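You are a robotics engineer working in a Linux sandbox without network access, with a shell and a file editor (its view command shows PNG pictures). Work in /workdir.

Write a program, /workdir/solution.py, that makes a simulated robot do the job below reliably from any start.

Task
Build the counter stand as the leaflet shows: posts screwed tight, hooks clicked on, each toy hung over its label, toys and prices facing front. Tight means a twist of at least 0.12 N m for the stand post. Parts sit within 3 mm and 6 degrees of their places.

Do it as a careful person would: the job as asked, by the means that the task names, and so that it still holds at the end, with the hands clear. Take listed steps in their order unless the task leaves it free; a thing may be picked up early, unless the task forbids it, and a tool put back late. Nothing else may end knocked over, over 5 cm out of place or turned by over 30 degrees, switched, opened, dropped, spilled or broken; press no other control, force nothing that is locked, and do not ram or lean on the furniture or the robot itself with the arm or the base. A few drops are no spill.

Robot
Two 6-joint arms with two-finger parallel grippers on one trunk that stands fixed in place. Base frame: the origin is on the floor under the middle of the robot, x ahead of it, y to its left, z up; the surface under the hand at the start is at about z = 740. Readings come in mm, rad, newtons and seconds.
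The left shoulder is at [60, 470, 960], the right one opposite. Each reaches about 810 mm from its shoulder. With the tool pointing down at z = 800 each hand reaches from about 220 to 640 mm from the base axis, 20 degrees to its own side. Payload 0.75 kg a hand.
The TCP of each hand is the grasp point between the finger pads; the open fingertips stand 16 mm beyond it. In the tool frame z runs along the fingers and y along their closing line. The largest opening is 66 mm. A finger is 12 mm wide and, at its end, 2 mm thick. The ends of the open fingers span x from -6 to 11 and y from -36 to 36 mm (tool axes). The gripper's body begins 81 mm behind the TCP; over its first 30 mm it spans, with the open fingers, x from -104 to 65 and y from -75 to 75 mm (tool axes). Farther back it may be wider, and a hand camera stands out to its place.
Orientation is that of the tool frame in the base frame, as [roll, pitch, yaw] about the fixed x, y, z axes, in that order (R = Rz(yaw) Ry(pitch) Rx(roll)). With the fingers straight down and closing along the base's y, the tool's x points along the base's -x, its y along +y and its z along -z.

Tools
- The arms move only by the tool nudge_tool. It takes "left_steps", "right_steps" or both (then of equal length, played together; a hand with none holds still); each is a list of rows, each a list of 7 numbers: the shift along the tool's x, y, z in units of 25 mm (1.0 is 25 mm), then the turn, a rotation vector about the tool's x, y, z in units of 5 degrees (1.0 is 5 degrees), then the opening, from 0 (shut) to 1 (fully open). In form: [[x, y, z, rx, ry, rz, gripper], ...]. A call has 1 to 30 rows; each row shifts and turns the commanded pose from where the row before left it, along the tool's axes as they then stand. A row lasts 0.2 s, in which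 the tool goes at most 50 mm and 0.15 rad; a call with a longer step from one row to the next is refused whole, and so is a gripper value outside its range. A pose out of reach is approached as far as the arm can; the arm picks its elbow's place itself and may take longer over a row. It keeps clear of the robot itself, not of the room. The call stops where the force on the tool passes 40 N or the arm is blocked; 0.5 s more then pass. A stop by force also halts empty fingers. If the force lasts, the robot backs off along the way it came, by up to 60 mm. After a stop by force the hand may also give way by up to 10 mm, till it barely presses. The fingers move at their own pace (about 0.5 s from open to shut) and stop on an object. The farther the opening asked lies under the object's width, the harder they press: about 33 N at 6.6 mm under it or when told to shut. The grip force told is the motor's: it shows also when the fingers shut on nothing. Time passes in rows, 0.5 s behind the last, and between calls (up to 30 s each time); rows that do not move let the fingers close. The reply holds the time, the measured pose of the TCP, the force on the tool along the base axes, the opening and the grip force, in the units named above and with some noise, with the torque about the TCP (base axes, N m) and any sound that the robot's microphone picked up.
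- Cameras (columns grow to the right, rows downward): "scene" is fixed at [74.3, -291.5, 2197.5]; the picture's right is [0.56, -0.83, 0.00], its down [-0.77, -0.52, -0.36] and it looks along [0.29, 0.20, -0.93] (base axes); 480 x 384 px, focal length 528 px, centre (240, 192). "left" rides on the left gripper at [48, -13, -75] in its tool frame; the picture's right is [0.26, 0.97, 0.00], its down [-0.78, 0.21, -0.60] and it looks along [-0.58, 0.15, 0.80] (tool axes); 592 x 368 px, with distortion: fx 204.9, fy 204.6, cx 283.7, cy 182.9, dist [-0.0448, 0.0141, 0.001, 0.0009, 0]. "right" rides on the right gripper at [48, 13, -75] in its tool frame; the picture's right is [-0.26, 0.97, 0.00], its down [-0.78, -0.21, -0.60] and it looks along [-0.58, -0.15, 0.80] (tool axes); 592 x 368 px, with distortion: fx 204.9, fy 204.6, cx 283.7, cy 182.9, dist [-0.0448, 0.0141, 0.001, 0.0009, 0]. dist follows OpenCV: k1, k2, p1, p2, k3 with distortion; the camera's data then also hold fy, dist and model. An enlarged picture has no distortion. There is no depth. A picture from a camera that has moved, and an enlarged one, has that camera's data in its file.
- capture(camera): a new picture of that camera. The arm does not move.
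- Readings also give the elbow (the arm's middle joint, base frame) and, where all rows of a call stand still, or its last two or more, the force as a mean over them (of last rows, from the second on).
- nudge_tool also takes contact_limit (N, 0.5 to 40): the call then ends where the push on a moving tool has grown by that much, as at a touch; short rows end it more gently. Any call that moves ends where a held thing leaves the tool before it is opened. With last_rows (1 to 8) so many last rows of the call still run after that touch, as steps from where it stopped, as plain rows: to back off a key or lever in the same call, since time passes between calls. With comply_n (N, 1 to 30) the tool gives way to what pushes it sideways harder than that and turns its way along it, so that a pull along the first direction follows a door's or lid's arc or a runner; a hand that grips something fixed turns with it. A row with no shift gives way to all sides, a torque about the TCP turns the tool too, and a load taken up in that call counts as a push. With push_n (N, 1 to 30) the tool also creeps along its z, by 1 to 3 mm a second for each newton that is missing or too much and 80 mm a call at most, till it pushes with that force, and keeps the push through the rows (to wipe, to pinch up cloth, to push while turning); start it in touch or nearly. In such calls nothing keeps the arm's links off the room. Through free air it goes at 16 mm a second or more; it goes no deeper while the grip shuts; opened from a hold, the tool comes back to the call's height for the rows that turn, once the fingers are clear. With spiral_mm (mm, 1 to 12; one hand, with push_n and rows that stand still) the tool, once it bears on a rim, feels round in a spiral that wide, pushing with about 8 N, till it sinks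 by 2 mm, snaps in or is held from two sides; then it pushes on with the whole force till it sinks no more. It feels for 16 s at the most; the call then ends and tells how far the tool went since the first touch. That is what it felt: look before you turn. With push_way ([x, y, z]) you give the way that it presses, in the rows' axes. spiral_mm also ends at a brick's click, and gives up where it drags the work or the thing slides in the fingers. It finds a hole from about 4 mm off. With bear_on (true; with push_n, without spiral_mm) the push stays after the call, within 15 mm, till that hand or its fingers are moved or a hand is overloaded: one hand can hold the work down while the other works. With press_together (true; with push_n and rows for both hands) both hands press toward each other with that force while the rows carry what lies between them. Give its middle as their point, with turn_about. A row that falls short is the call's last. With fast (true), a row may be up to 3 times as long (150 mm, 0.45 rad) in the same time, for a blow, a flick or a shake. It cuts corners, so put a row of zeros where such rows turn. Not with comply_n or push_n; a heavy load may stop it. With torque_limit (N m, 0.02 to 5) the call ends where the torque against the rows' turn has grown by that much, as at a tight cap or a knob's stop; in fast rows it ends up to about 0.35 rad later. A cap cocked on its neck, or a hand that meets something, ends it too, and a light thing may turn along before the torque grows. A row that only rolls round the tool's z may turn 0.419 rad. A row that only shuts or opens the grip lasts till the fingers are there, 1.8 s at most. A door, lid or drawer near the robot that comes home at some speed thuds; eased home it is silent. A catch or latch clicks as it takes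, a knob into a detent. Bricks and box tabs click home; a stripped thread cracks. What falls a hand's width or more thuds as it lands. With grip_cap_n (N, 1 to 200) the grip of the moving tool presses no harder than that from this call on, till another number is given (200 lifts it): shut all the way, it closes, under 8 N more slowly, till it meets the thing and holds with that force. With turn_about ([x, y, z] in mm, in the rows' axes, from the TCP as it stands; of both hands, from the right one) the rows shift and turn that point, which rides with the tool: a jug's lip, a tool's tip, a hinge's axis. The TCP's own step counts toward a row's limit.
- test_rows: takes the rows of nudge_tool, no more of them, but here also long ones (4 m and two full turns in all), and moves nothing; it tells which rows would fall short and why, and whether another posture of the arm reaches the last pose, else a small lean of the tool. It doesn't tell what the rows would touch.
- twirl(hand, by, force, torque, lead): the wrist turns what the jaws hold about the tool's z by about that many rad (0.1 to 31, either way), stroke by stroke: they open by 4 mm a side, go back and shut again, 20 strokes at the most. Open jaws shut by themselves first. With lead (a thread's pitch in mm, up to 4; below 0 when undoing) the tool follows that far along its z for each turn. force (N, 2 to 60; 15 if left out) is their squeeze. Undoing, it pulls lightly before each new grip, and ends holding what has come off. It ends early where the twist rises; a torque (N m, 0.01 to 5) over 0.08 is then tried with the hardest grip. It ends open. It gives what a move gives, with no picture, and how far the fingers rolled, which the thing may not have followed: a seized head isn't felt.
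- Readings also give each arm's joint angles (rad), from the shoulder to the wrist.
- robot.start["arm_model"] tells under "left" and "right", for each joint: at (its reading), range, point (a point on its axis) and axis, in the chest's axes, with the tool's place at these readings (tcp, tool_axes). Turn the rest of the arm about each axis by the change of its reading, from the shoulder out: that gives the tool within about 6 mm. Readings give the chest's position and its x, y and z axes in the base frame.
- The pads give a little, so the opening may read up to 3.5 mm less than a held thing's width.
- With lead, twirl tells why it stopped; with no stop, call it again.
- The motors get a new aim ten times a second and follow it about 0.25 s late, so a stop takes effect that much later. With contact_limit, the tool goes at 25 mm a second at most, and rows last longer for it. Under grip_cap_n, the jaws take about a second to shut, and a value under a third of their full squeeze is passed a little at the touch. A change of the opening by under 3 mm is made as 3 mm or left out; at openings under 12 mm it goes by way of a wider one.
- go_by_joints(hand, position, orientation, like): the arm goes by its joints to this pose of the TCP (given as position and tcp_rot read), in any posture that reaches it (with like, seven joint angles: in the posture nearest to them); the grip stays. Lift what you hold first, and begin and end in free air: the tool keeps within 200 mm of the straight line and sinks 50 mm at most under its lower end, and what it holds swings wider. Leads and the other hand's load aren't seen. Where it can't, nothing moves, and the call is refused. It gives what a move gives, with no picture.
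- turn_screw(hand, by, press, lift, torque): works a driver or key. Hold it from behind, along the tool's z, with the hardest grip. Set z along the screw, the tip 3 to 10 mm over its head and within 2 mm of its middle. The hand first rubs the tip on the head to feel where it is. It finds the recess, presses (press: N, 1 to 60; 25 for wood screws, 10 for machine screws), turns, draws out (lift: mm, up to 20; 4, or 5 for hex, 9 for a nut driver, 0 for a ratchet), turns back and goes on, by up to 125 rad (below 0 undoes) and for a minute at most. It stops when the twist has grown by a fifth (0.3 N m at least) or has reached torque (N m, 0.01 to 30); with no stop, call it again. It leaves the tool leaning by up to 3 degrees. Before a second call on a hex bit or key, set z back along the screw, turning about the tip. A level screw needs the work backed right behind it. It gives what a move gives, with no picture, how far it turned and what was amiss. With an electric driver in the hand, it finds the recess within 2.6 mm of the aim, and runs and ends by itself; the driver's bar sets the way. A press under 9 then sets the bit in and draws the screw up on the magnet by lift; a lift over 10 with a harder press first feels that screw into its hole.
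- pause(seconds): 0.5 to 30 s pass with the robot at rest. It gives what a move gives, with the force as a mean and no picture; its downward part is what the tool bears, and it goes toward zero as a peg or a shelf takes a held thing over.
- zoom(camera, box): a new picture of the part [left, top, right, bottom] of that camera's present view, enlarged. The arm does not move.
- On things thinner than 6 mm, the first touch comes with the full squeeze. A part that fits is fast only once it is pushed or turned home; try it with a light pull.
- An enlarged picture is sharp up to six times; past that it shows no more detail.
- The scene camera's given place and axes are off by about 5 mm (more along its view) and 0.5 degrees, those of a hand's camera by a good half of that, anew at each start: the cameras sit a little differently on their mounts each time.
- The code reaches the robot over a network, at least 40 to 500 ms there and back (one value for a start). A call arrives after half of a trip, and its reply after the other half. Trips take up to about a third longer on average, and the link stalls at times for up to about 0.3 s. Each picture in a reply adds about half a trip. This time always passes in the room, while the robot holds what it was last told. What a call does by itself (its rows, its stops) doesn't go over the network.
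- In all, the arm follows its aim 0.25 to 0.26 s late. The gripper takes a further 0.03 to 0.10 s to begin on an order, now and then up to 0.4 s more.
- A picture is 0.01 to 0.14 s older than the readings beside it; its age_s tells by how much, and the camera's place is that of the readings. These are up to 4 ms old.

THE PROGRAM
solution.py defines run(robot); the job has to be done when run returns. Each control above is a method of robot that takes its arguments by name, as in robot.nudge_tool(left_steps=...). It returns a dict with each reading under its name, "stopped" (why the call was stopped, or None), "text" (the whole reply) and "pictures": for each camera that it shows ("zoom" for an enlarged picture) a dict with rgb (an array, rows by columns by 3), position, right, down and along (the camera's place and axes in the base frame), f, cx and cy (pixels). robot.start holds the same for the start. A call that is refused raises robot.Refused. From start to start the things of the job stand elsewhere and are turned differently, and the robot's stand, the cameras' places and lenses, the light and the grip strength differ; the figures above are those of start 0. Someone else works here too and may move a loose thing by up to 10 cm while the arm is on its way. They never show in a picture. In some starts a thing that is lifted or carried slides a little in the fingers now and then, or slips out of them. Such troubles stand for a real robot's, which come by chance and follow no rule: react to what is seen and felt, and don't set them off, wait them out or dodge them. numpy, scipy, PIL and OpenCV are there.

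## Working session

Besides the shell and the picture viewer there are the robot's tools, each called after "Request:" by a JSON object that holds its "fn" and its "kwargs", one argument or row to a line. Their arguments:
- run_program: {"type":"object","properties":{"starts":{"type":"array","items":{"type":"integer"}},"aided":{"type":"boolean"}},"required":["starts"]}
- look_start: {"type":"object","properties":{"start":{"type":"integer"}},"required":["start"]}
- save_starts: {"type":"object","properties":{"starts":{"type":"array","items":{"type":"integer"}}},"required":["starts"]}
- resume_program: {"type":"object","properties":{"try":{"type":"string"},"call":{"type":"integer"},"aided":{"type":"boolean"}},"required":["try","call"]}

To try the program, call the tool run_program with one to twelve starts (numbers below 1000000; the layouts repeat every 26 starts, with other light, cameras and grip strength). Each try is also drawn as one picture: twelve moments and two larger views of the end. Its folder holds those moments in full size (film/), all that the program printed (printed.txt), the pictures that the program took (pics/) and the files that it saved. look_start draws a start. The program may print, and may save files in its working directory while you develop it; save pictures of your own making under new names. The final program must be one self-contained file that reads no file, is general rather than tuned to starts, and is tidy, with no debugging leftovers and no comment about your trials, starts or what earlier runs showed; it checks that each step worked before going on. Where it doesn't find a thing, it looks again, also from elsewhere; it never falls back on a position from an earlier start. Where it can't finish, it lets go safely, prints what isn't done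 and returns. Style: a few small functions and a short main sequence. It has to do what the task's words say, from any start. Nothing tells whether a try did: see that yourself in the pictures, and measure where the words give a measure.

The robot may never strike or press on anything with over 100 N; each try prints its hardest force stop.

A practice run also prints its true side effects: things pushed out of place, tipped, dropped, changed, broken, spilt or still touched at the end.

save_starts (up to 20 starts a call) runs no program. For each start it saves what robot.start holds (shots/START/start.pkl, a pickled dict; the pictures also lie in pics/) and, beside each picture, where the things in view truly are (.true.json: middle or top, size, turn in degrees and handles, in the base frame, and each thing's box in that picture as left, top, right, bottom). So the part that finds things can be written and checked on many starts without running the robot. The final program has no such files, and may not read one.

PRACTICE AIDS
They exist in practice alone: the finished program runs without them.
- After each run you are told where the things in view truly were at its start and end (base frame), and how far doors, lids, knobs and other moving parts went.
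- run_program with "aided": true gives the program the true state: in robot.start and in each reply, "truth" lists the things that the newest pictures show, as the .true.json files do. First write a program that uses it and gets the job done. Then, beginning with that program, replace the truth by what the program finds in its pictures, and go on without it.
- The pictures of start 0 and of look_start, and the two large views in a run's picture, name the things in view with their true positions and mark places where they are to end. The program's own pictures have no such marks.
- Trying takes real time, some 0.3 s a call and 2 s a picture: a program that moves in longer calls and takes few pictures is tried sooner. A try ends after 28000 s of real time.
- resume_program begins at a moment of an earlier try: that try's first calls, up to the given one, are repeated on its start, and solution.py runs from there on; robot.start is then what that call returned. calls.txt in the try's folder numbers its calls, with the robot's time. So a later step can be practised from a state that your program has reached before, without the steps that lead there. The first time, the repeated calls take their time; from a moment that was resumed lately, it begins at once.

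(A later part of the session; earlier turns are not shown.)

```bash
cd /workdir && cat src/50* src/60*
```

```text
# ------------------------------------------------------------------------------------------------------- the arms

AXES = [2, 1, 1, 2, 1, 2]
LINKS = pose([(0, 0, 0), (0, 0, 0), (59.55, 0, 300), (0, 0, 300), (0, 0, 0), (0, 0, 0), (0, 0, 199.7)])
SPINS = np.pad(np.cross(np.eye(3), np.eye(3)[AXES, None]), [(0, 0), (0, 1), (0, 1)])
LOWEST, HIGHEST = np.array([-2.4, -1.5, 0.55, -3.0, 0.22, -3.0]), np.array([2.4, 1.2, 2.85, 3.0, 2.15, 3.0])
SWAY = np.array([600, 600, 450, 200, 250, 150])
STIFFNESS = np.array([43, 265, 227, 78, 37, 10.4]) * 1000
WEIGHTS = [(1, 7.8, (20, 0, 200)), (2, 4.9, (0, 0, 100)), (3, 3.9, (0, 0, -50)), (5, 6.9, (-9, 0, 91))]
SHOULDERS = box([60], (470, -470), [960])
CAMERA_PLACES = {"left": (48.2, -13.0, -74.8), "right": (48.05, 12.55, -75.4)}
WOBBLE = scatter(0.45, 0.08)
WIDEST = 66.0


def bends(joints):
    joints = joints[..., None, None]
    return np.eye(4) + np.sin(joints) * SPINS + (1 - np.cos(joints)) * (SPINS @ SPINS)


def chain(links, joints):
    """The poses of the six links and of the tool."""
    turns, poses = bends(joints), [np.eye(4)]
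    for k in range(6):
        poses.append(poses[-1] @ links[k] @ turns[..., k, :, :])
    return poses[1:] + [poses[-1] @ links[6]]


def joints_for(tool):
    """Joint angles of an ideal arm, elbow up and wrist bent forward, for a tool pose given from its shoulder."""
    x, y, z = np.moveaxis(tool[..., :3, 3] - LINKS[6, 2, 3] * tool[..., :3, 2], -1, 0)
    upper, fore, crook = norm(LINKS[2, :3, 3]), LINKS[3, 2, 3], np.arctan2(LINKS[2, 0, 3], LINKS[2, 2, 3])
    elbow = np.arccos(np.clip((x * x + y * y + z * z - upper ** 2 - fore ** 2) / (2 * upper * fore), -1, 1))
    lean = np.arctan2(np.hypot(x, y), z) - np.arctan2(fore * np.sin(elbow), upper + fore * np.cos(elbow))
    joints = np.stack([np.arctan2(y, x), lean - crook, elbow + crook, 0 * x, 0 * x, 0 * x], -1)
    rest = chain(LINKS, joints)[2][..., :3, :3].swapaxes(-1, -2) @ tool[..., :3, :3]
    joints[..., 3] = np.arctan2(rest[..., 1, 2], rest[..., 0, 2])
    joints[..., 4] = np.arccos(rest[..., 2, 2].clip(-1, 1))
    joints[..., 5] = np.arctan2(rest[..., 2, 1], -rest[..., 2, 0])
    return joints


def levers(links, point):
    """The joints' torques for a unit force at a point and for a unit torque."""
    axes = np.stack([link[..., :3, axis] for link, axis in zip(links, AXES)], -2)
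    return np.cross(axes, point[..., None, :] - np.stack([link[..., :3, 3] for link in links[:6]], -2)), axes


def leeway(joints):
    """How far, in rad, the joints are from their ends, and the wrist from coming over the shoulder."""
    lean, elbow = joints[..., 1], joints[..., 2]
    ahead = 0.2 * np.cos(lean) + np.sin(lean) + np.sin(lean + elbow) - 0.27
    return np.minimum(np.minimum(joints - LOWEST, HIGHEST - joints).min(-1), ahead)


def finger_balls():
    depths, *sides = np.array([(-z, *xs, *ys) for z, xs, ys in FINGER_SECTIONS]).T
    balls, z = [], 14.0
    while z > -75:
        left, right, inner, outer = (np.interp(-z, depths, side) for side in sides)
        r = (outer - inner) / 2
        balls += [(x, inner + r, z, r)
                  for x in np.linspace(left + 0.7 * r, right - 0.7 * r, 2 + int((right - left) / (2 * r + 3)))]
        z -= r + 2
    return np.vstack([balls, np.multiply(balls, [1, -1, 1, 1])])


FINGER_BALLS = finger_balls()
PALM_BALLS = np.array([*((x, y, -92, 19) for x in (-18, 8) for y in range(-63, 64, 21)),
                       *((x, y, z, 20) for x, z in [(51, -85), (45, -105), (-90, -106), (-90, -122), (-60, -108)]
                         for y in both(13)), *((-8, 0, z, 40) for z in (-125, -160, -200))], float)


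def hand_balls(width):
    fingers = FINGER_BALLS + np.sign(FINGER_BALLS) * [0, 0.5, 0, 0] * np.asarray(width)[..., None, None]
    return np.concatenate([fingers, 0 * fingers[..., :1, :] + PALM_BALLS], -2)


def hand_shapes(tool, width):
    return [(PALM, tool)] + [(finger, tool @ pose(y * Y)) for finger, y in zip(FINGERS, both(width / 2))]


def moved(transform, balls):
    centres = apply(transform, balls[..., :3])
    return np.concatenate([centres, 0 * centres[..., :1] + balls[..., 3:]], -1)


def clearance(balls, obstacles, enough=30.0):
    """For each set of balls, its least distance from the obstacles (shape, pose), but no more than `enough`."""
    flat = balls.reshape(-1, 4)
    gaps, columns = np.full(len(flat), enough), flat.T.copy()
    reach = columns[3] + enough
    for shape, placed in obstacles:
        axes = placed[:3, :3]
        middle, half = axes @ shape.middle + placed[:3, 3], abs(axes) @ (shape.high - shape.middle)
        near = np.flatnonzero(abs(columns[2] - middle[2]) < reach + half[2])
        for k in (1, 0):
            near = near[abs(columns[k, near] - middle[k]) < reach[near] + half[k]]
        if len(near):
            found = shape.distance((flat[near, :3] - placed[:3, 3]) @ axes) - flat[near, 3]
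            gaps[near] = np.minimum(gaps[near], found)
    return gaps.reshape(balls.shape[:-1]).min(-1)


def straighten(path, clear_part):
    """Cuts those corners of a path that can be cut."""
    for _ in range(2):
        rest, path = np.vstack([np.linspace(a, b, 4)[:-1] for a, b in itertools.pairwise(path)]), [path[-1]]
        while len(rest):
            first = next((k for k, joints in enumerate(rest[:-1]) if clear_part(path[-1], joints) == 1), len(rest) - 1)
            path, rest = [*path, rest[first]], rest[:first]


class Camera(Frame):
    def __init__(self, belief, name, data, arm=None):
        self.name, self.arm, self.told = name, arm, camera_pose(data)
        self.focal, self.centre = data["f"], np.array([data["cx"], data["cy"]])
        self.size = np.array(data["rgb"].shape[1::-1])
        if arm:
            self.told = pose(CAMERA_PLACES[name], turn_of(inv(arm.tool.pose) @ self.told))
        super().__init__(belief, arm and arm.tool, self.told, scatter(2.5, 0.3) if arm else scatter((5, 5, 10), 0.5))

    def covers(self, point):
        x, y, z = apply(inv(self.pose), point)
        return (np.abs([x, y]) * self.focal < 0.65 * self.size * z).all()


class Arm:
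    """An arm whose true geometry is learnt from pictures, and whose sag and stiction are learnt as it moves."""

    def __init__(self, world, side):
        self.world, self.side, self.sign = world, side, 1 if side == "left" else -1
        self.shoulder = pose(SHOULDERS[int(side == "right")])
        self.links = [Frame(world.belief, None, self.shoulder, scatter(7, (0.4, 0.4, 1)))]
        for link, axis, offset in zip(LINKS[1:], AXES[1:], (0.7, 0.7, 3, 3, 3)):
            cov = scatter(1, 0.2 + offset * np.eye(3)[axis])
            self.links.append(Frame(world.belief, self.links[-1], link, cov))
        self.tool = Frame(world.belief, self.links[-1], LINKS[6], WOBBLE)
        self.tips = Body(world.belief, "fingertips", FINGERTIPS)
        self.tips.put(self.tool, np.eye(4), scatter(0.1, 0.2))
        self.read(world.robot.start)
        self.camera = Camera(world.belief, side, world.robot.start["pictures"][side], self)
        self.aim, self.astray, self.goal = self.reading, True, self.joints
        self.opening, self.held = WIDEST, None
        self.give = np.array([[0, -1.5, -1, 0, 0, 0], [0, -2.4, -2.7, -13, -7, 0], [4.5, 11, 6.7, 2, 2, 5]]).T / 1000
        self.give_cov = np.eye(3) * (abs(self.give[:, None]) / 4 + [0.002, 0, 0]) ** 2

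    def read(self, reply):
        turn = Rotation.from_euler("xyz", reply[self.side + "_tcp_rot"]).as_rotvec()
        self.reading, self.width = pose(reply[self.side + "_position"], turn), reply[self.side + "_width"]
        self.moment, self.squeeze = reply[self.side + "_moment"], reply[self.side + "_gripper_force"]
        self.force = np.array(reply[self.side + "_wrist_force"])
        self.bend_to(self.reading)

    def bend_to(self, reading):
        self.joints = joints_for(inv(self.shoulder) @ reading)
        for link, bend in zip(self.links, bends(self.joints)):
            link.joint = bend

    @property
    def other(self):
        return next(arm for arm in self.world.arms if arm is not self)

    def poses(self, joints):
        return chain([frame.local for frame in (*self.links, self.tool)], joints)

    def solve(self, tool):
        """Joint angles for true tool poses; those out of reach come out with no leeway."""
        back = inv(self.links[0].local)
        joints = ideal = joints_for(back @ tool)
        for _ in range(3):
            joints = (joints + ideal - joints_for(back @ self.poses(joints)[6]) + np.pi) % (2 * np.pi) - np.pi
        return np.where(leeway(ideal)[..., None] > -0.12, joints, ideal)

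    def shapes(self, joints=None, width=None):
        links = self.poses(self.joints if joints is None else joints)
        hand = hand_shapes(links[6], self.width if width is None else width)
        return [(UPPER_ARM, links[1]), (FOREARM, links[3])] + hand

    def obstacles(self):
        return self.world.obstacles(self.held) + self.other.shapes()

    def room(self, joints, obstacles, width=None, load=None):
        """How far the arm, and the balls of a load in its tool, stay from the obstacles and from the arm itself."""
        links = self.poses(joints)
        hand = moved(links[6], hand_balls(self.width if width is None else width))
        if load is not None:
            hand = np.concatenate([moved(links[6], load), hand], -2)
        fore = moved(links[3], np.array([(0, 0, z, 40) for z in range(-300, 0, 50)]))
        inside = (hand[..., :-3, :3] - links[3][..., None, :3, 3]) @ links[3][..., :3, :3] - FOREARM.middle
        own = (abs(inside) - FOREARM.high + FOREARM.middle).max(-1) - hand[..., :-3, 3] + 20
        return np.minimum(clearance(np.concatenate([hand, fore], -2), obstacles), own.min(-1))

    def effort(self, steps, obstacles, widths, least=0.8):
        """How awkward it is for the tool to pass through these poses in turn; infinite where it cannot."""
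        joints = self.solve(np.array(steps))
        ease, swing = leeway(joints).min(0), abs(np.diff(joints, axis=0)).max((0, -1))
        able, gaps = (ease > 0) & (swing < 0.9), np.zeros(ease.shape)
        if able.any():
            gaps[able] = self.room(joints[:, able], obstacles, np.broadcast_to(widths, able.shape)[able]).min(0)
        costs = 3 * np.exp(-ease.clip(0) / 0.2) + swing + 4 * np.exp((least - gaps.clip(least)) / 3)
        return np.where(able & (gaps > least), costs, np.inf)

    def load(self):
        return moved(self.held.local, self.held.kind.balls) if self.held else None

    def give_terms(self, joints, ways):
        links = chain(LINKS, joints)
        gravity = sum(-weight * levers(links, apply(links[k], point))[0][..., 2] * (np.arange(6) <= k)
                      for k, weight, point in WEIGHTS) / 1000
        return np.stack(np.broadcast_arrays(1.0, gravity, ways), -1)

    def command(self, joints, ways=0.0):
        """What the motors have to be told for joints that move these ways to get to these angles."""
        return joints + (self.give * self.give_terms(joints, ways)).sum(-1)

    def aim_for(self, commands):
        return self.shoulder @ chain(LINKS, commands)[6]

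    def play(self, commands):
        aims = [self.aim]
        for aim in self.aim_for(commands):
            aims.extend(line(aims[-1], aim, 49)[1:])
        steps = inv(aims[:-1]) @ np.array(aims[1:])
        rows = np.c_[steps[:, :3, 3] / 25, turn_of(steps) / (5 * DEG), np.full(len(steps), self.opening / WIDEST)]
        for some in np.array_split(rows, 1 + (len(rows) - 1) // 30):
            self.send(some.tolist())
        self.aim = aims[-1]

    def send(self, rows):
        reply = self.world.call("nudge_tool", **{self.side + "_steps": rows})
        if reply["stopped"] or "out of reach" in reply["text"]:
            self.halt(reply["stopped"] or f"the {self.side} arm fell short")

    def halt(self, reason):
        self.aim, self.astray, self.goal = self.reading, True, self.joints
        raise Mishap(reason)

    def grip(self, opening):
        self.opening = float(np.clip(opening, 0, WIDEST))
        self.send([[0.0] * 6 + [self.opening / WIDEST]])

    def open_to(self, opening):
        if abs(opening - self.opening) > 1:
            self.grip(opening)

    def follow(self, path, pace=40.0, free=True, push=0.0):
        """Goes along a path of joint angles at `pace` mm a row. `push` is added to the motors' aims on the way."""
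        path = np.vstack([np.linspace(a, b, 16) for a, b in itertools.pairwise(path)])
        tools = chain(LINKS, path)[6]
        steps = twist_of(inv(tools[:-1]) @ tools[1:])
        lengths = np.max([norm(steps[:, :3], axis=1), 330 * norm(steps[:, 3:], axis=1),
                          200 * abs(np.diff(path, axis=0)).max(1)], 0) + 1e-6
        gone = np.cumsum(lengths) - lengths / 2
        rows = np.r_[0, np.cumsum(lengths / np.minimum(pace, 10 + np.minimum(gone, gone[-1] - gone)))]
        times = np.linspace(0, rows[-1], 2 + int(rows[-1]))
        joints = np.array([np.interp(times, rows, column) for column in path.T]).T
        ways = np.tanh(np.diff(joints, axis=0) / 0.0003)
        commands = self.command(np.vstack([joints, joints[[-1] * 3]]), np.vstack([ways[0], ways, ways[[-1, -1]], 0 * ways[0]]))
        commands[1:-1] += push
        self.play(commands)
        if abs(self.joints - joints[-1])[:3].max() > 0.15:
            self.halt(f"the {self.side} arm is not where it was sent")
        self.goal = joints[-1]
        self.arrive(norm(joints[-1] - joints[0]), ways[-1], free)

    def arrive(self, distance, ways, free):
        """Forgets what held only for the last posture, and learns from where the joints came to rest."""
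        kept = np.exp(-distance / 0.8)
        self.tool.local = LINKS[6] @ screw(kept * twist_of(inv(LINKS[6]) @ self.tool.local))
        self.tool.fade(kept)
        self.tool.loosen((1 - kept ** 2) * WOBBLE)
        self.give_cov[:, 0, 0] += (1 - kept ** 2) * 0.0015 ** 2 + 0.0004 ** 2
        if free and norm(self.force) < 9:
            terms = self.give_terms(self.goal, ways)
            shared = (self.give_cov @ terms[..., None])[..., 0]
            gain = shared * (abs(ways) > 0.8)[:, None] / ((shared * terms).sum(1) + 0.0025 ** 2)[:, None]
            self.give += gain * (self.goal - self.joints).clip(-0.02, 0.02)[:, None]
            self.give_cov -= gain[..., None] * shared[:, None]

    def glide(self, tool, pace=12.0, free=True):
        """Moves the tool along a straight line."""
        path = self.solve(line(self.tool.pose, tool, 10))
        if leeway(path).min() < -0.03 or abs(np.diff(path, axis=0)).max() > 0.5:
            raise NoWay(f"the {self.side} arm cannot follow a straight line here")
        self.follow(path, pace, free)

    def press(self, force, point, wiggle):
        """Pushes for a moment with a force (N) at a point, circling by so many mm round the line of the push."""
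        links = self.poses(self.goal)
        circle = self.solve(pose(wiggle * apply(facing(0 * Z, force, (1, 2, 3)), compass(6))) @ links[6])
        self.follow(np.vstack([self.goal, circle, self.goal]), 2, False, levers(links, point)[0] @ force / STIFFNESS)

    def settle(self, tool, point=(0, 0, 0), within=1.2):
        """Brings the tool, in free air, to a pose near by, until the given point of it is there."""
        for _ in range(5):
            miss = inv(tool) @ self.tool.pose
            if norm(apply(miss, point) - point, axis=-1).max() < within and norm(turn_of(miss)) < within / 120:
                return
            self.glide(tool)
            within *= 1.1
        if norm((self.tool.pose - tool)[:3, 3]) > 9:
            raise Mishap(f"the {self.side} hand is held up")

    def detour(self, joints, spread):
        """A random posture near the given one, mostly with the hand higher up and drawn back."""
        if RANDOM.random() < spread / 3:
            return (joints + RANDOM.normal((0, -0.2, 0, 0, 0, 0), 170 / SWAY)).clip(LOWEST + 0.05, HIGHEST - 0.05)
        tool = self.poses(joints)[6] @ pose(RANDOM.uniform(-50, 0) * Z, RANDOM.normal(0, 0.2 * spread, 3))
        return self.solve(pose(RANDOM.normal((-20, 0, 70 - 30 * spread), 10 + 70 * spread)) @ tool)

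    def route(self, goal):
        """A clear path of joint angles to the goal. Trees of paths grow from both ends till they meet."""
        ends, load, groups = np.array([self.joints, goal]), self.load(), {}
        for obstacle in self.obstacles():
            groups.setdefault(self.room(ends, [obstacle], load=load).min() < 0, []).append(obstacle)
        tools, end_gaps = self.poses(ends)[6], np.array([self.room(ends, group, load=load) for group in groups.values()])

        def clear_part(start, end):
            joints = np.linspace(start, end, int(norm((end - start) * SWAY) / 18) + 3)[1:]
            away = norm(self.poses(joints)[6][:, None, :3, 3] - tools[:, :3, 3], axis=2)
            clear = leeway(joints) > min(leeway(ends).min(), 0) - 0.05
            for group, gaps in zip(groups.values(), end_gaps):
                needed = np.minimum(np.minimum(gaps - 1, 0.7 * gaps) + 0.2 * (away - 30).clip(0), 25).min(1)
                clear &= self.room(joints, group, load=load) > np.minimum(needed, caution * needed)
            return 1 if clear.all() else 0.8 * clear.argmin() / len(clear)

        trees = [ends[:1]], [ends[1:]]
        for k in range(700 if end_gaps[:, 1].min() > -3 else 0):
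            near, far, caution = trees[k % 2], trees[1 - k % 2], np.interp(k, (100, 600), (1, 0.4))
            target = self.detour(near[RANDOM.integers(len(near))][-1], min(k / 30, 1)) if k else ends[0]
            if k and leeway(target) < 0:
                continue
            for tree in (near, far):
                path = tree[norm(([path[-1] for path in tree] - target) * SWAY, axis=1).argmin()]
                part = clear_part(path[-1], target)
                target = path[-1] + part * (target - path[-1])
                tree.append(np.vstack([path, target]))
            if part == 1:
                return straighten(np.vstack([trees[0][-1][:-1], trees[1][-1][::-1]]), clear_part)
        raise NoWay(f"no clear way for the {self.side} arm")

    def park(self):
        goal = self.solve(facing((40, 250 * self.sign, 1120), -Z, self.sign * X))
        if abs(goal - self.joints).max() > 0.1:
            self.travel(goal)

    def duck(self, eye, spots):
        """If the arm hides many of the spots from the eye, takes it to a place over the trunk where it hides few."""
        if hidden(spots, eye, self.shapes()).mean() > 0.05:
            postures = RANDOM.uniform(LOWEST + 0.05, HIGHEST - 0.05, (3000, 6)) * [1, 1, 1, 0, 1, 0]
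            x, y = self.poses(postures)[6][:, :2, 3].T
            postures = postures[(abs(x) < 200) & (abs(y) < 600) & (leeway(postures) > 0.04)]
            self.travel(min([self.joints, *postures[self.room(postures, self.obstacles()) > 29]],
                            key=lambda joints: hidden(spots, eye, self.shapes(joints)).sum()))

    def travel(self, goal):
        """Goes through free air to the given joint angles."""
        if self.astray:
            command = self.command(self.joints)
            self.aim, self.astray = self.aim_for(command), False
            like = np.insert(command * np.where(np.equal(AXES, 2), -self.sign, 1), 2, 0)
            self.world.call("go_by_joints", hand=self.side, position=self.aim[:3, 3].tolist(), like=like.tolist(),
                            orientation=Rotation.from_matrix(self.aim[:3, :3]).as_euler("xyz").tolist())
        self.follow(self.route(goal))
# ------------------------------------------------------------------------------------------------------- the world

class World:
    """The robot and all that is known about the table."""

    def __init__(self, robot):
        self.robot, self.belief, self.heard = robot, Belief(), ""
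        self.base, self.parts, self.bodies, self.brinks, self.wanted = None, [], [], [], set()
        self.arms = [Arm(self, side) for side in ("left", "right")]
        self.scene = Camera(self.belief, "scene", robot.start["pictures"]["scene"])

    def call(self, control, **arguments):
        try:
            reply = getattr(self.robot, control)(**arguments)
        except self.robot.Refused as refusal:
            raise Mishap(str(refusal)) from refusal
        if "left_position" in reply:
            self.heard += reply["text"]
            for arm in self.arms:
                arm.read(reply)
        return reply

    @property
    def stand(self):
        """The base and the parts that sit on it."""
        return [self.base, *(part for part in self.parts if part.parent is part.host)]

    @property
    def loose_parts(self):
        return [part for part in self.parts if part.known and not part.parent]

    def things(self, *without):
        return [(body.shape, body.pose) for body in self.bodies if body.known and body not in without]

    def stand_to_be(self, base, before=None):
        """The shapes and poses of the stand on a base, when it is finished or as it is before some part is added."""
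        parts = [part for part in self.parts if not before or part.step <= before.step and part is not before]
        return [(body.shape, base @ body.home) for body in (self.base, *parts)]

    def obstacles(self, *without):
        heights = [body.shape.high[2] - body.shape.low[2] for body in self.wanted if not body.known]
        return FURNITURE + self.things(*without) + [(UNEXPLORED, pose(height * Z)) for height in sorted(heights)[-1:]]

    def screens(self, camera, *without):
        arms = [part for arm in self.arms for part in arm.shapes() if arm is not camera.arm or part[0] is not PALM]
        return [(shape, np.eye(4)) for shape in TRUNK] + self.things(*without) + arms

    def snap(self, camera, centre, radius):
        """An enlarged picture of what lies within `radius` of `centre`."""
        seen = apply(inv(camera.pose), centre)
        depth = max(seen[2], 10)
        share = np.clip(radius * camera.focal * norm(seen) / depth ** 2 / camera.size[1], 1 / 12, 1 / 2)
        half = camera.size * share
        return self.zoom(camera, np.clip(seen[:2] / depth * camera.focal + camera.centre, half, camera.size - half), half)

    def zoom(self, camera, pixel, half):
        data = self.call("zoom", camera=camera.name, box=np.r_[pixel - half, pixel + half].tolist())["pictures"]["zoom"]
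        if camera.arm:
            camera.arm.bend_to(camera_pose(data) @ inv(camera.told))
        return Picture(data)

    def match(self, camera, picture, body):
        """Fits a body to a fresh picture. Returns the fit, what may hide the body, and the news for the filter."""
        expected, cov, jacobian = body.seen_from(camera)
        about, back = adjoint(pose(body.shape.middle)), inv(camera.pose)
        cov = 1.5 * cov + about @ scatter(0.7, 0.25) @ about.T
        screens = [(KNUCKLES, body.pose)] if body.shape is FINGERTIPS else self.screens(camera, body)
        screens = [(shape, back @ placed) for shape, placed in screens]
        fit = picture.fit(body.shape, expected, cov, screens)
        return fit, screens, (jacobian, fit.weight, (fit.weight + inv(cov)) @ twist_of(inv(expected) @ fit.pose))

    def measure(self, camera, picture, body, least=0.5):
        """Takes in a body's pose and returns how much of its outline shows; 0 if it is not where it should be."""
        fit, screens, news = self.match(camera, picture, body)
        if fit.share < least or fit.surprise > 30:
            return 0
        self.belief.update(*news)
        body.read_print(picture, fit.pose, screens)
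        return fit.share

    def look(self, camera, centre, radius, *bodies):
        picture = self.snap(camera, centre, radius)
        return [self.measure(camera, picture, body) for body in bodies]

    def glimpse(self, body):
        """Whether any camera, from where it is, sees the body where it should be."""
        cameras = [camera for camera in (self.scene, *(arm.camera for arm in self.arms)) if camera.covers(body.middle)]
        return any(self.measure(camera, self.snap(camera, body.middle, body.shape.radius + 20), body, 0.58)
                   for camera in cameras)

    def holder(self, part):
        return next((arm for arm in self.arms if arm.held is part), None)

    def free_arm(self, place):
        """The empty arm that is nearest to a place."""
        return min(self.arms, key=lambda arm: (arm.held is not None, norm(arm.shoulder[:3, 3] - place)))

    def lookouts(self, arm, spots, wanted, distance, kept_free):
        """Yields joint angles at which an arm's camera sees the spots, from about that direction and distance."""
        centre, count = spots.mean(0), 2000
        ways = unit(unit(wanted) + RANDOM.normal(0, 1, (count, 3)) * RANDOM.random((count, 1)))
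        distances = distance * np.exp(RANDOM.normal(0.15, 0.35, count))
        eyes, aside = centre + ways * distances[:, None], RANDOM.normal(-0.38 * X, (0.06, 0.13, 0), (count, 3))
        cameras = facing(eyes, -ways, RANDOM.normal(0, 1, (count, 3))) @ pose(turn=aside)
        joints = arm.solve(cameras @ inv(arm.camera.local))
        costs = 3 * norm(ways - unit(wanted), axis=1) + 2 * abs(np.log(distances / distance))
        order = np.argsort(costs + 0.4 * norm(joints - arm.joints, axis=1))
        order, obstacles = order[leeway(joints[order]) > 0.05], arm.obstacles()
        screens = [part for part in obstacles if part[0].distance(apply(inv(part[1]), spots)).min() > 7]
        for some in map(np.array, itertools.batched(order, 20)):
            for k in some[arm.room(joints[some], [*obstacles, *kept_free], WIDEST) > 28]:
                if hidden(spots, eyes[k], screens).mean() < 0.25:
                    yield joints[k]

    def view(self, arm, spots, wanted, distance, kept_free=()):
        for joints in itertools.islice(self.lookouts(arm, np.atleast_2d(spots), wanted, distance, kept_free), 3):
            with contextlib.suppress(NoWay):
                arm.travel(joints)
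                return arm.open_to(WIDEST)
        raise NoWay(f"the {arm.side} camera finds no place to look from")
```

```bash
cd /workdir && cat src/65* src/70*
```

```text
# -------------------------------------------------------------------------------------------- searching the table

WORKPLACE = (200, -580), (830, 700)


def tiles(low, high, side):
    """The middles of tiles, at most so wide, that cover a stretch of the table."""
    return box(*(np.linspace(a, b, 1 + 2 * int(np.ceil((b - a) / side)))[1::2] for a, b in zip(low, high)), [TABLE])


class PlanView(Picture):
    """A stretch of the table as a camera would see it looking straight down, stitched at 1 mm a pixel."""

    def __init__(self, world, camera, low, high):
        self.pose, self.stretch = facing(camera.pose[:3, 3], -Z, -X), (low, high)
        low, high = np.subtract(low, (50, 130)), np.add(high, 130)
        size = (high - low)[::-1].astype(int)
        on_table = np.array([[0, -1, high[0]], [-1, 0, high[1]], [0, 0, TABLE], [0, 0, 1]])
        total = np.zeros((*size[::-1], 4), "f4")
        for spot in filter(camera.covers, tiles(low, high, 320)):
            picture = world.snap(camera, spot, 230)
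            weight = np.outer(*(np.hanning(count) for count in picture.size[::-1]))[..., None] ** 2
            lens = np.r_[np.c_[np.eye(2) * picture.focal, picture.centre], [Z]]
            total += cv2.warpPerspective(np.dstack([picture.rgb * weight, weight]).astype("f4"),
                                         lens @ inv(camera.pose)[:3] @ on_table, size,
                                         flags=cv2.WARP_INVERSE_MAP | cv2.INTER_LINEAR)
        x, y, z = np.r_[high, TABLE] - self.pose[:3, 3]
        super().__init__({"rgb": (total[..., :3] / (total[..., 3:] + 1e-20)).astype("u1"), "f": -z, "cx": y + 0.5,
                          "cy": x + 0.5})
        self.taken = self.covered(world.screens(camera, *world.bodies)) | (total[..., 3] == 0)
        outline = high - self.find_table()[:, 0, ::-1]
        self.brinks = [(BRINK, facing((-a * c, -b * c, 0), Z, (a, b, 0))) for a, b, c in ConvexHull(outline).equations]
        for thing in world.things():
            self.explain(*thing)

    def find_table(self):
        """Takes the commonest colour for the table's. Returns the table's outline, beyond which nothing counts."""
        colour = np.log(cv2.GaussianBlur(self.rgb.astype("f4"), (0, 0), 0.8) + 8)
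        shade = colour.mean(2)
        chroma = colour - shade[..., None]
        sample = RANDOM.choice(chroma[~self.taken], 1000)
        alike = norm(sample[:, None] - sample, axis=2) < 0.05
        self.tint = 1.41 * norm(chroma - sample[alike[alike.sum(1).argmax()]].mean(0), axis=2)
        table = (self.tint < 0.09) & ~self.taken
        table = cv2.erode((table & (shade > np.median(shade[table]) - 0.45)).astype("u1"), np.ones((7, 7)))
        outline = cv2.convexHull(cv2.findNonZero(table))
        self.taken |= cv2.fillConvexPoly(table, outline, 1) == 0
        return outline

    def covered(self, screens):
        """Which pixels the screens (shape, pose in the room) take up."""
        pixels = np.dstack(np.meshgrid(*((np.arange(n // 4) + 0.5) * n / (n // 4) - 0.5 for n in self.size)))
        points = apply(self.pose, np.insert(np.vstack(pixels) - self.centre, 2, self.focal, 1))
        mask = hidden(points, self.pose[:3, 3], screens, 4).reshape(pixels.shape[:2])
        return cv2.resize(mask.astype("f4"), self.size) > 0.4

    def likeness(self, shape):
        return (0.5 + np.minimum(self.tint - shape.tint[0], shape.tint[1] - self.tint) / 0.08).clip(0, 1)

    def explain(self, shape, placed):
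        """Marks the pixels of a known thing, but not pale things that lie on a rack."""
        covered = self.covered([(shape, placed)])
        inner = cv2.erode(covered.astype("u1"), np.ones((17, 17))) * (shape in RACKS)
        self.taken |= covered & (self.tint > np.where(inner, WARM[0], PALE[0]))

    def evidence(self, shape, scale):
        """The edge maps, followed by a map of what may be the shape and one of what may be something else."""
        inside = 255 * self.likeness(shape)
        layers = np.dstack([inside, 255 - inside, 0 * inside]).astype("u1")
        layers[self.taken] = 110, 230, 255
        layers = cv2.resize(layers, None, fx=1 / scale, fy=1 / scale, interpolation=cv2.INTER_AREA)
        inside, outside, _ = cv2.split(cv2.dilate(layers, np.ones((3, 3))))
        return np.r_[np.where(layers[..., 2] > 200, self.edges(scale) // 2 + 60, self.edges(scale)), [inside, outside]]

    def rate(self, windows, scale, shape, placed):
        """(score, pose) by the edges on a shape's outline and the colours on both sides of it."""
        eye = inv(placed)[:3, 3]
        points, ways = shape.outline(eye, 130 if scale > 1 else 250)
        beside = points + unit(np.cross(ways, points - eye)) * np.resize([-6, 1.4, 6, -1.4], (len(points), 1))
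        on = shape.hides(2 * beside - eye, eye, 0)
        score, placed = self.slide(windows, scale, placed, (points, self.directions(placed, points, ways)),
                                   (beside[on], -2), (beside[~on], -1))
        return score * min(0.45 + 2 * on.mean(), 1), placed

    def proposals(self, shape):
        """(score, pose in the view) of the shape in each way that it can rest, at its best place in each tile."""
        scale, results = int(np.clip(shape.radius / 40, 2, 6)), []
        maps = self.evidence(shape, scale)
        for rest in shape.rests:
            corners = apply(rest, np.vstack(shape.ends))
            side = np.clip(7 * scale * (self.focal / corners[:, 2].max() - 1), 50, 220)
            circle = 2 * np.pi / (len(shape.turns) if rest[2, 2] > 0.99 else 1)
            yaws = np.arange(0, circle, 2.5 * scale / norm(corners[:, :2], axis=1).max())
            windows = windows_on(maps, int(side / 2 / scale) + 2)
            results += [self.rate(windows, scale, shape, placed) for placed in
                        np.vstack(inv(self.pose) @ pose(tiles(*self.stretch, side), yaws[:, None, None] * Z) @ rest)]
        return sorted(results, key=lambda result: -result[0])

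    def candidates(self, body, things, least):
        """Yields, for one place after another, the poses in which a body like this one may lie there."""
        shape, eye, back = body.shape, self.pose[:3, 3], inv(self.pose)
        left = [(1, back @ placed @ slot) for rack, placed in things for slot in STOWED.get((rack, shape), ())]
        left += self.proposals(shape)
        screens = [(CARD, back @ pose(6 * Z) @ placed) for thing, placed in things if thing is CARD]
        for _ in range(20):
            if not left or left[0][0] < least:
                return
            places = self.project(apply(np.array([placed for _, placed in left]), shape.middle))
            near, best, poses = norm(places - places[0], axis=1) < shape.radius / 2.5, left[0][0], []
            for score, placed in itertools.compress(left, near):
                if score > 0.8 * best and len(poses) < 6 and all(shape.mismatch(placed, other) > 0.4 for other in poses):
                    poses.append(placed)
            stowed = best == 1
            left = left[1:] if stowed else list(itertools.compress(left, ~near))
            for _ in range(0 if stowed else 2):
                poses = [self.fit(shape, placed, body.doubt(self.pose @ placed, eye), screens).pose for placed in poses]
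            windows = windows_on(self.evidence(shape, 1), 5 if stowed else 1)
            scores = [self.rate(windows, 1, shape, placed)[0] for placed in poses]
            note('CAND', body.name, round(best, 2), np.round(scores, 2), apply(self.pose @ poses[0], shape.middle).round())  # DEV
            if max(scores) > (0.25 if stowed else least):
                yield [self.pose @ poses[k] for k in np.argsort(scores)[::-1]]


def confirm(world, body, poses, eye):
    """Looks closely, from two sides, whether a body lies in one of these poses."""
    shape, centre = body.shape, apply(poses[0], body.shape.middle)
    arm = world.free_arm(centre)
    arm.other.park()

    def merit(placed):
        body.put(None, placed, body.doubt(placed, eye))
        return world.match(arm.camera, picture, body)[0].merit

    body.looks, placed, shares = Body.looks, poses[0], []
    homeward, across = unit((arm.shoulder[:3, 3] - centre) * [1, 1, 0]), -arm.sign * Y
    while np.count_nonzero(shares) < 2:
        normal = placed[:3, np.argmin(shape.high - shape.low)]
        across = -across if abs(normal[2]) > 0.8 else -np.sign(normal @ across) * unit(normal * [1, 1, 0])
        spots = (centre + apply(placed, box(*zip(shape.low, shape.high)))) / 2
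        world.view(arm, spots, 0.4 * homeward + 1.4 * across + 2 * Z + normal[2] * normal, 150 + shape.radius)
        picture = world.snap(arm.camera, centre, shape.radius + 30)
        if not shares:
            placed = max(poses, key=merit) if len(poses) > 1 else placed
            body.put(None, placed, body.doubt(placed, eye))
        shares.append(world.measure(arm.camera, picture, body, 0.55 if shape is PRICE else 0.5))
        if shares.count(0) > len(shares) / 2:
            return False
    printed = body.looks.max() > {CARD: 0, PRICE: 0.55 if sum(shares) < 1.65 else 0}.get(shape, -1)
    twin = any(other.known and other.shape is shape and norm(other.middle - body.middle) < 8 for other in world.bodies)
    return printed and not twin and apply(body.pose, np.vstack(shape.ends))[:, 2].min() > TABLE - 10


def clear_view(world):
    """Takes the arms out of the scene camera's view of the table."""
    for arm in world.arms:
        arm.park()
    for arm in world.arms:
        with contextlib.suppress(NoWay):
            arm.duck(world.scene.pose[:3, 3], tiles(*WORKPLACE, 50))


def plan_views(world, near):
    """Yields views of the table: the scene camera's, and then those of the hands, beginning near a place."""
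    clear_view(world)
    view = PlanView(world, world.scene, *WORKPLACE)
    world.brinks = view.brinks
    yield view
    for spot in sorted(tiles(*WORKPLACE, 330), key=lambda spot: norm(spot - near)):
        arm = world.free_arm(spot)
        arm.other.park()
        with contextlib.suppress(NoWay):
            world.view(arm, spot, (-0.3, 0, 1), 430)
            yield PlanView(world, arm.camera, spot[:2] - 190, spot[:2] + 190)


def spot_in(world, view, bodies, least):
    """Looks in a plan view for some bodies of the same shape."""
    for poses in view.candidates(bodies[0], world.things(), least):
        with contextlib.suppress(NoWay):
            bodies[0].known = confirm(world, bodies[0], poses, view.pose[:3, 3])
        note('CONFIRM', bodies[0].name, bodies[0].known, bodies[0].middle)  # DEV
        if bodies[0].known:
            view.explain(bodies[0].shape, bodies.pop(0).pose)
        if not bodies:
            return


def find(world, bodies):
    """Searches the table for the bodies. Till they are found, the hands keep higher than they may stand."""
    for body in bodies:
        body.known = False
    world.wanted.update(bodies)
    try:
        for view in plan_views(world, bodies[0].middle):
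            keep_plan(world, view)  # DEV
            for least, shape in itertools.product((0.53, 0.34), dict.fromkeys(body.shape for body in bodies)):
                if missing := [body for body in bodies if body.shape is shape and not body.known]:
                    spot_in(world, view, missing, least - 0.15 if shape in (LEAFLET, BAR, *RACKS) else least)
            if all(body.known for body in bodies):
                return True
        return False
    finally:
        world.wanted -= set(bodies)


def locate(world, body):
    """Makes sure where a body is that may have moved."""
    body.loosen(scatter((3, 3, 0), (0, 0, 1)), pose(body.middle))
    if not (body.known and world.glimpse(body) or find(world, [body])):
        raise Mishap(f"the {body.name} is nowhere to be seen")


def calibrate(world, distance, ways):
    """Lets each hand look at the base from these directions, and at its own fingertips."""
    base = world.base
    for arm in world.arms:
        arm.other.park()
        for way in ways:
            with contextlib.suppress(NoWay):
                world.view(arm, apply(base.pose, box(both(100), both(40), [30])), np.multiply(way, [1, arm.sign, 1]), distance)
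                world.look(arm.camera, base.middle, 70 + 0.4 * distance, base)
        world.measure(arm.camera, world.snap(arm.camera, arm.tool.pose[:3, 3], 45), arm.tips, 0.4)
    clear_view(world)
    world.look(world.scene, base.middle, 220, base)
# ------------------------------------------------------------------------------------------- how parts are handled

BACK = pose(-45 * Z)
MAKESHIFT = 10  # A grip that costs so much serves for picking up only.


def pinches(point, closing, ahead, tilts, width, cost=0.0, depth=8.0):
    """Grips (tool pose, width, cost) whose tips reach `depth` mm past a point, tilted about the closing line."""
    return [(facing(point, apply(pose(turn=tilt * DEG * closing), ahead), side * closing)
             @ pose((-3.5, 0, depth - 15.5)), width, cost) for tilt in tilts for side in both(1)]


def opening_for(width):
    return np.minimum(width + 13, WIDEST)


class Kind:
    """A sort of part: its grips, its `way` into its seat, and the `spots` that meet the seat within `slack`.

    It may be pushed on with `force`, and has jammed if it then still lags by `jam` mm. In picking it up, the hand
    may be askew by one of the angles `skews`, since the part lines itself up as the fingers shut.
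    """

    def __init__(self, shape, grips, way, spots, slack=4.5, force=9.0, jam=9.0, skews=(0,)):
        self.shape, self.balls, self.way, self.spots = shape, shape.balls(9), way, np.array(spots, float)
        self.turns, self.slack, self.force, self.jam, self.skews = shape.turns, slack, force, jam, np.array(skews) * DEG
        tools, widths, costs = (np.array(column) for column in zip(*grips))
        hands = moved(tools @ pose(-Z * [[[0]], [[15]], [[30]]]), hand_balls(opening_for(widths)))
        kept = clearance(hands, [(shape, np.eye(4))]).min(0) > 1.5
        self.grips, self.widths, self.costs = self.turns[:, None] @ tools[kept], widths[kept], costs[kept]

    def cost_of(self, grip):
        """The cost of the listed grip that is nearest to the given one."""
        return self.costs[norm(self.grips[..., :3, 3] - grip[:3, 3], axis=2).min(0).argmin()]

    def handover_costs(self, grip, width):
        """For each grip of a second hand, how near it comes to the hand that has the given grip."""
        giver = [part for back in (0, 20, 45) for part in hand_shapes(grip @ pose(-back * Z), opening_for(width))]
        hands = moved(np.array([self.grips, self.grips @ pose(-25 * Z)]), hand_balls(opening_for(self.widths)))
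        gaps = clearance(hands, giver + hand_shapes(grip, width), 16).min(0)
        return np.where(gaps > 5, 6 - gaps / 8 + self.costs, np.inf)

    def handovers(self):
        return np.array([self.handover_costs(*grip).min(0) for grip in zip(self.grips[0], self.widths)])


class Part(Body):
    """A body that a `step` of the leaflet puts at the pose `seat` of its `host`, where it meets its `mates`."""

    def __init__(self, belief, step, name, kind, host, seat, mates=()):
        super().__init__(belief, name, kind.shape)
        self.kind, self.host, self.seat, self.home, self.other_mates = kind, host, seat, host.home @ seat, mates
        self.spread, self.propped = 4.0, 0.7 if kind.shape is PRICE else 9.0
        self.step, self.done, self.tries, self.turned = step, False, 0, 0.0

    @property
    def mates(self):
        return self.other_mates or [self.host]

    def way(self, run_up=0):
        """The poses by which the part goes into its seat, after one that lies `run_up` mm before them."""
        steps = self.kind.way
        if run_up:
            steps = np.array([pose(run_up * unit(steps[0, :3, 3] - steps[1, :3, 3])) @ steps[0], *steps])
        return self.host.pose @ steps @ self.seat

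    def offset(self, goal):
        """How far the spots that meet the seat lie from where they would be in the given pose."""
        spots = self.kind.spots
        return norm(apply(goal @ self.kind.turns, spots) - apply(self.pose, spots), axis=2).max(1).min()

    def lag(self, step):
        """How far the part is from that stretch of its way which begins at a step."""
        return min(map(self.offset, line(*self.way()[[step, -1]], 2)))

    def take_as_seated(self):
        self.put(self.host, self.seat, scatter(1.5, 80 / self.shape.radius))

    def sits(self, slack):
        seat = self.host.pose @ self.seat
        tilt = norm(seat[:3, 2] - self.pose[:3, 2]) if self.shape is POST else self.shape.mismatch(seat, self.pose)
        note('SITS', self.name, misfit(self))  # DEV
        return self.offset(seat) < slack and tilt < 6 * DEG

    def read_print(self, picture, placed, screens):
        """Adds up how the part looks, for each flip that keeps its outline and each design, and takes the best flip."""
        middle, read = self.shape.middle * Z, {CARD: read_card, PRICE: read_price}.get(self.shape)
        side = unit(inv(placed)[:3, 3] - middle)[1]
        if not read or abs(side) < 0.25 or self.done:
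            return
        rgb, shows = face_in(picture, self.shape, placed, screens)
        if shows.mean() < 0.35:
            return
        scores = np.array([read(rgb[::up, ::up], shows[::up, ::up], front == (side < 0))
                           for up in (1, -1) for front in (True, False)])
        if scores.max() > 0.3:
            looks = self.looks + scores * shows.mean()
            flip = looks.max(1).argmax()
            note('  PRINT', self.name, flip, scores[flip], scores.max(1))  # DEV
            self.looks = looks[np.arange(4) ^ flip]
            self.relabel(pose(middle, np.pi * [0 * X, Z, Y, X][flip]) @ pose(-middle))


def post_grips():
    for z, width, cost in ((50, 20, 0), (120, 20, 1.5), (185, 12, 3)):
        for tilt in (-30, 0, 20, 35, 50, 60):
            yield from pinches(z * Z, Y, X, [tilt], width, cost, 8 + abs(tilt) / 15)
    yield from pinches(13 * Z, Y, X, (30, 36, 39, 42), 28, 4, 6)


def bar_grips():
    for x in (-85, -42, -18, 0, 18, 42, 85):
        yield from pinches((x, -11.75, 12), Y, -Z, (-45, -38, -20, 0, 20, 38, 45), 3.5, abs(x) / 30, 7)
    for x, side in itertools.product((-85, -42, 0, 42, 85), both(1)):
        yield from pinches((x, -11.75, 11), Z, side * Y, (-35, 0, 35), 22, 1 + abs(x) / 60)
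    for x, aside in itertools.product(STUDS, (-0.2, 0, 0.2)):
        yield from pinches((x, 0, 37), unit((1, aside, 0)), -Z, range(-140, 141, 20), 20, MAKESHIFT + 9 * abs(aside), 9)


def header_grips():
    for x in range(-100, 101, 25):
        yield from pinches((x, 0, 48), Y, -Z, (0, 20, 32, 42), 4, abs(x) / 30, 13)


def hook_grips():
    for roll in np.linspace(-112.5, 112.5, 11):
        closing, ahead = apply(pose(turn=roll * DEG * Y), [X, -Z])
        for y in (-30, -56):
            yield from pinches((0, y, 11.8), closing, ahead, (-40, -20, 0, 20, 40), 3, abs(roll) / 100 - y / 60, 6)
    for side in both(1):
        yield from pinches((side * 7, 0, -6), Y, -side * X, range(-60, 61, 20), 10.6, 2, 4)
    yield from pinches((0, -81.3, 22), Y, -Z, (-90, -45, 0, 45, 90), 2.7, 2, 5)
    yield from pinches((0, 0, -6), X, -Z, range(-180, 1, 30), 24, 1, 6)


def card_grips():
    for side in both(1):
        for x, z, tilts, cost in ((26, 47, range(-45, 136, 15), 0), (26, 32, range(45, 136, 15), 0),
                                  (30, -49, range(60, 211, 15), 1), (31, -5, (60, 90, 120), 2)):
            yield from pinches((side * x, 0, z), side * Y, -Z, tilts, 1.6, cost, 7 - 2 * cost)
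    yield from pinches((0, 0, -50), Y, Z, (-30, 0, 30), 1.6, 2, 4)
    yield from pinches((0, -12, -13), X, Y, (-40, 0, 40), 46, 4, 7)


def price_grips():
    for x in (-15, 0, 15):
        yield from pinches((x, 0, 17), Y, -Z, range(-100, 101, 10), 11, abs(x) / 15, 7)
    yield from pinches((0, 0, 17), X, -Z, [*range(-60, 61, 10), *range(90, 271, 30)], 52, 1.5, 3)


def drop_way(*heights):
    return pose(np.outer(heights, Z))


POSTS = Kind(POST, post_grips(), drop_way(17, 2), [(0, 0, 0)], slack=8, jam=7.5)
BARS = Kind(BAR, bar_grips(), drop_way(82, 52, 25, 0), [(x, 0, 0) for x in STUDS])
HEADERS = Kind(HEADER, header_grips(), drop_way(31, 5, 0), [(x, 0, 0) for x in STUDS])
HOOKS = Kind(HOOK, hook_grips(), drop_way(26, 0), [(0, 0, -15)], skews=(0, -15, 15, -30, 30))
PRICES = Kind(PRICE, price_grips(), drop_way(20, -1), [(0, 0, 0)], force=6, jam=11.5, skews=(0, -15, 15, -30, 30))
CARDS = Kind(CARD, card_grips(), pose([(0, -46, 8), (0, -38, 8), (0, -24, 3), (0, 0, 2)]), [(0, 0, 43)],
             force=1.5, skews=(0, -20, 20, -35, 35, -45, 45))
```

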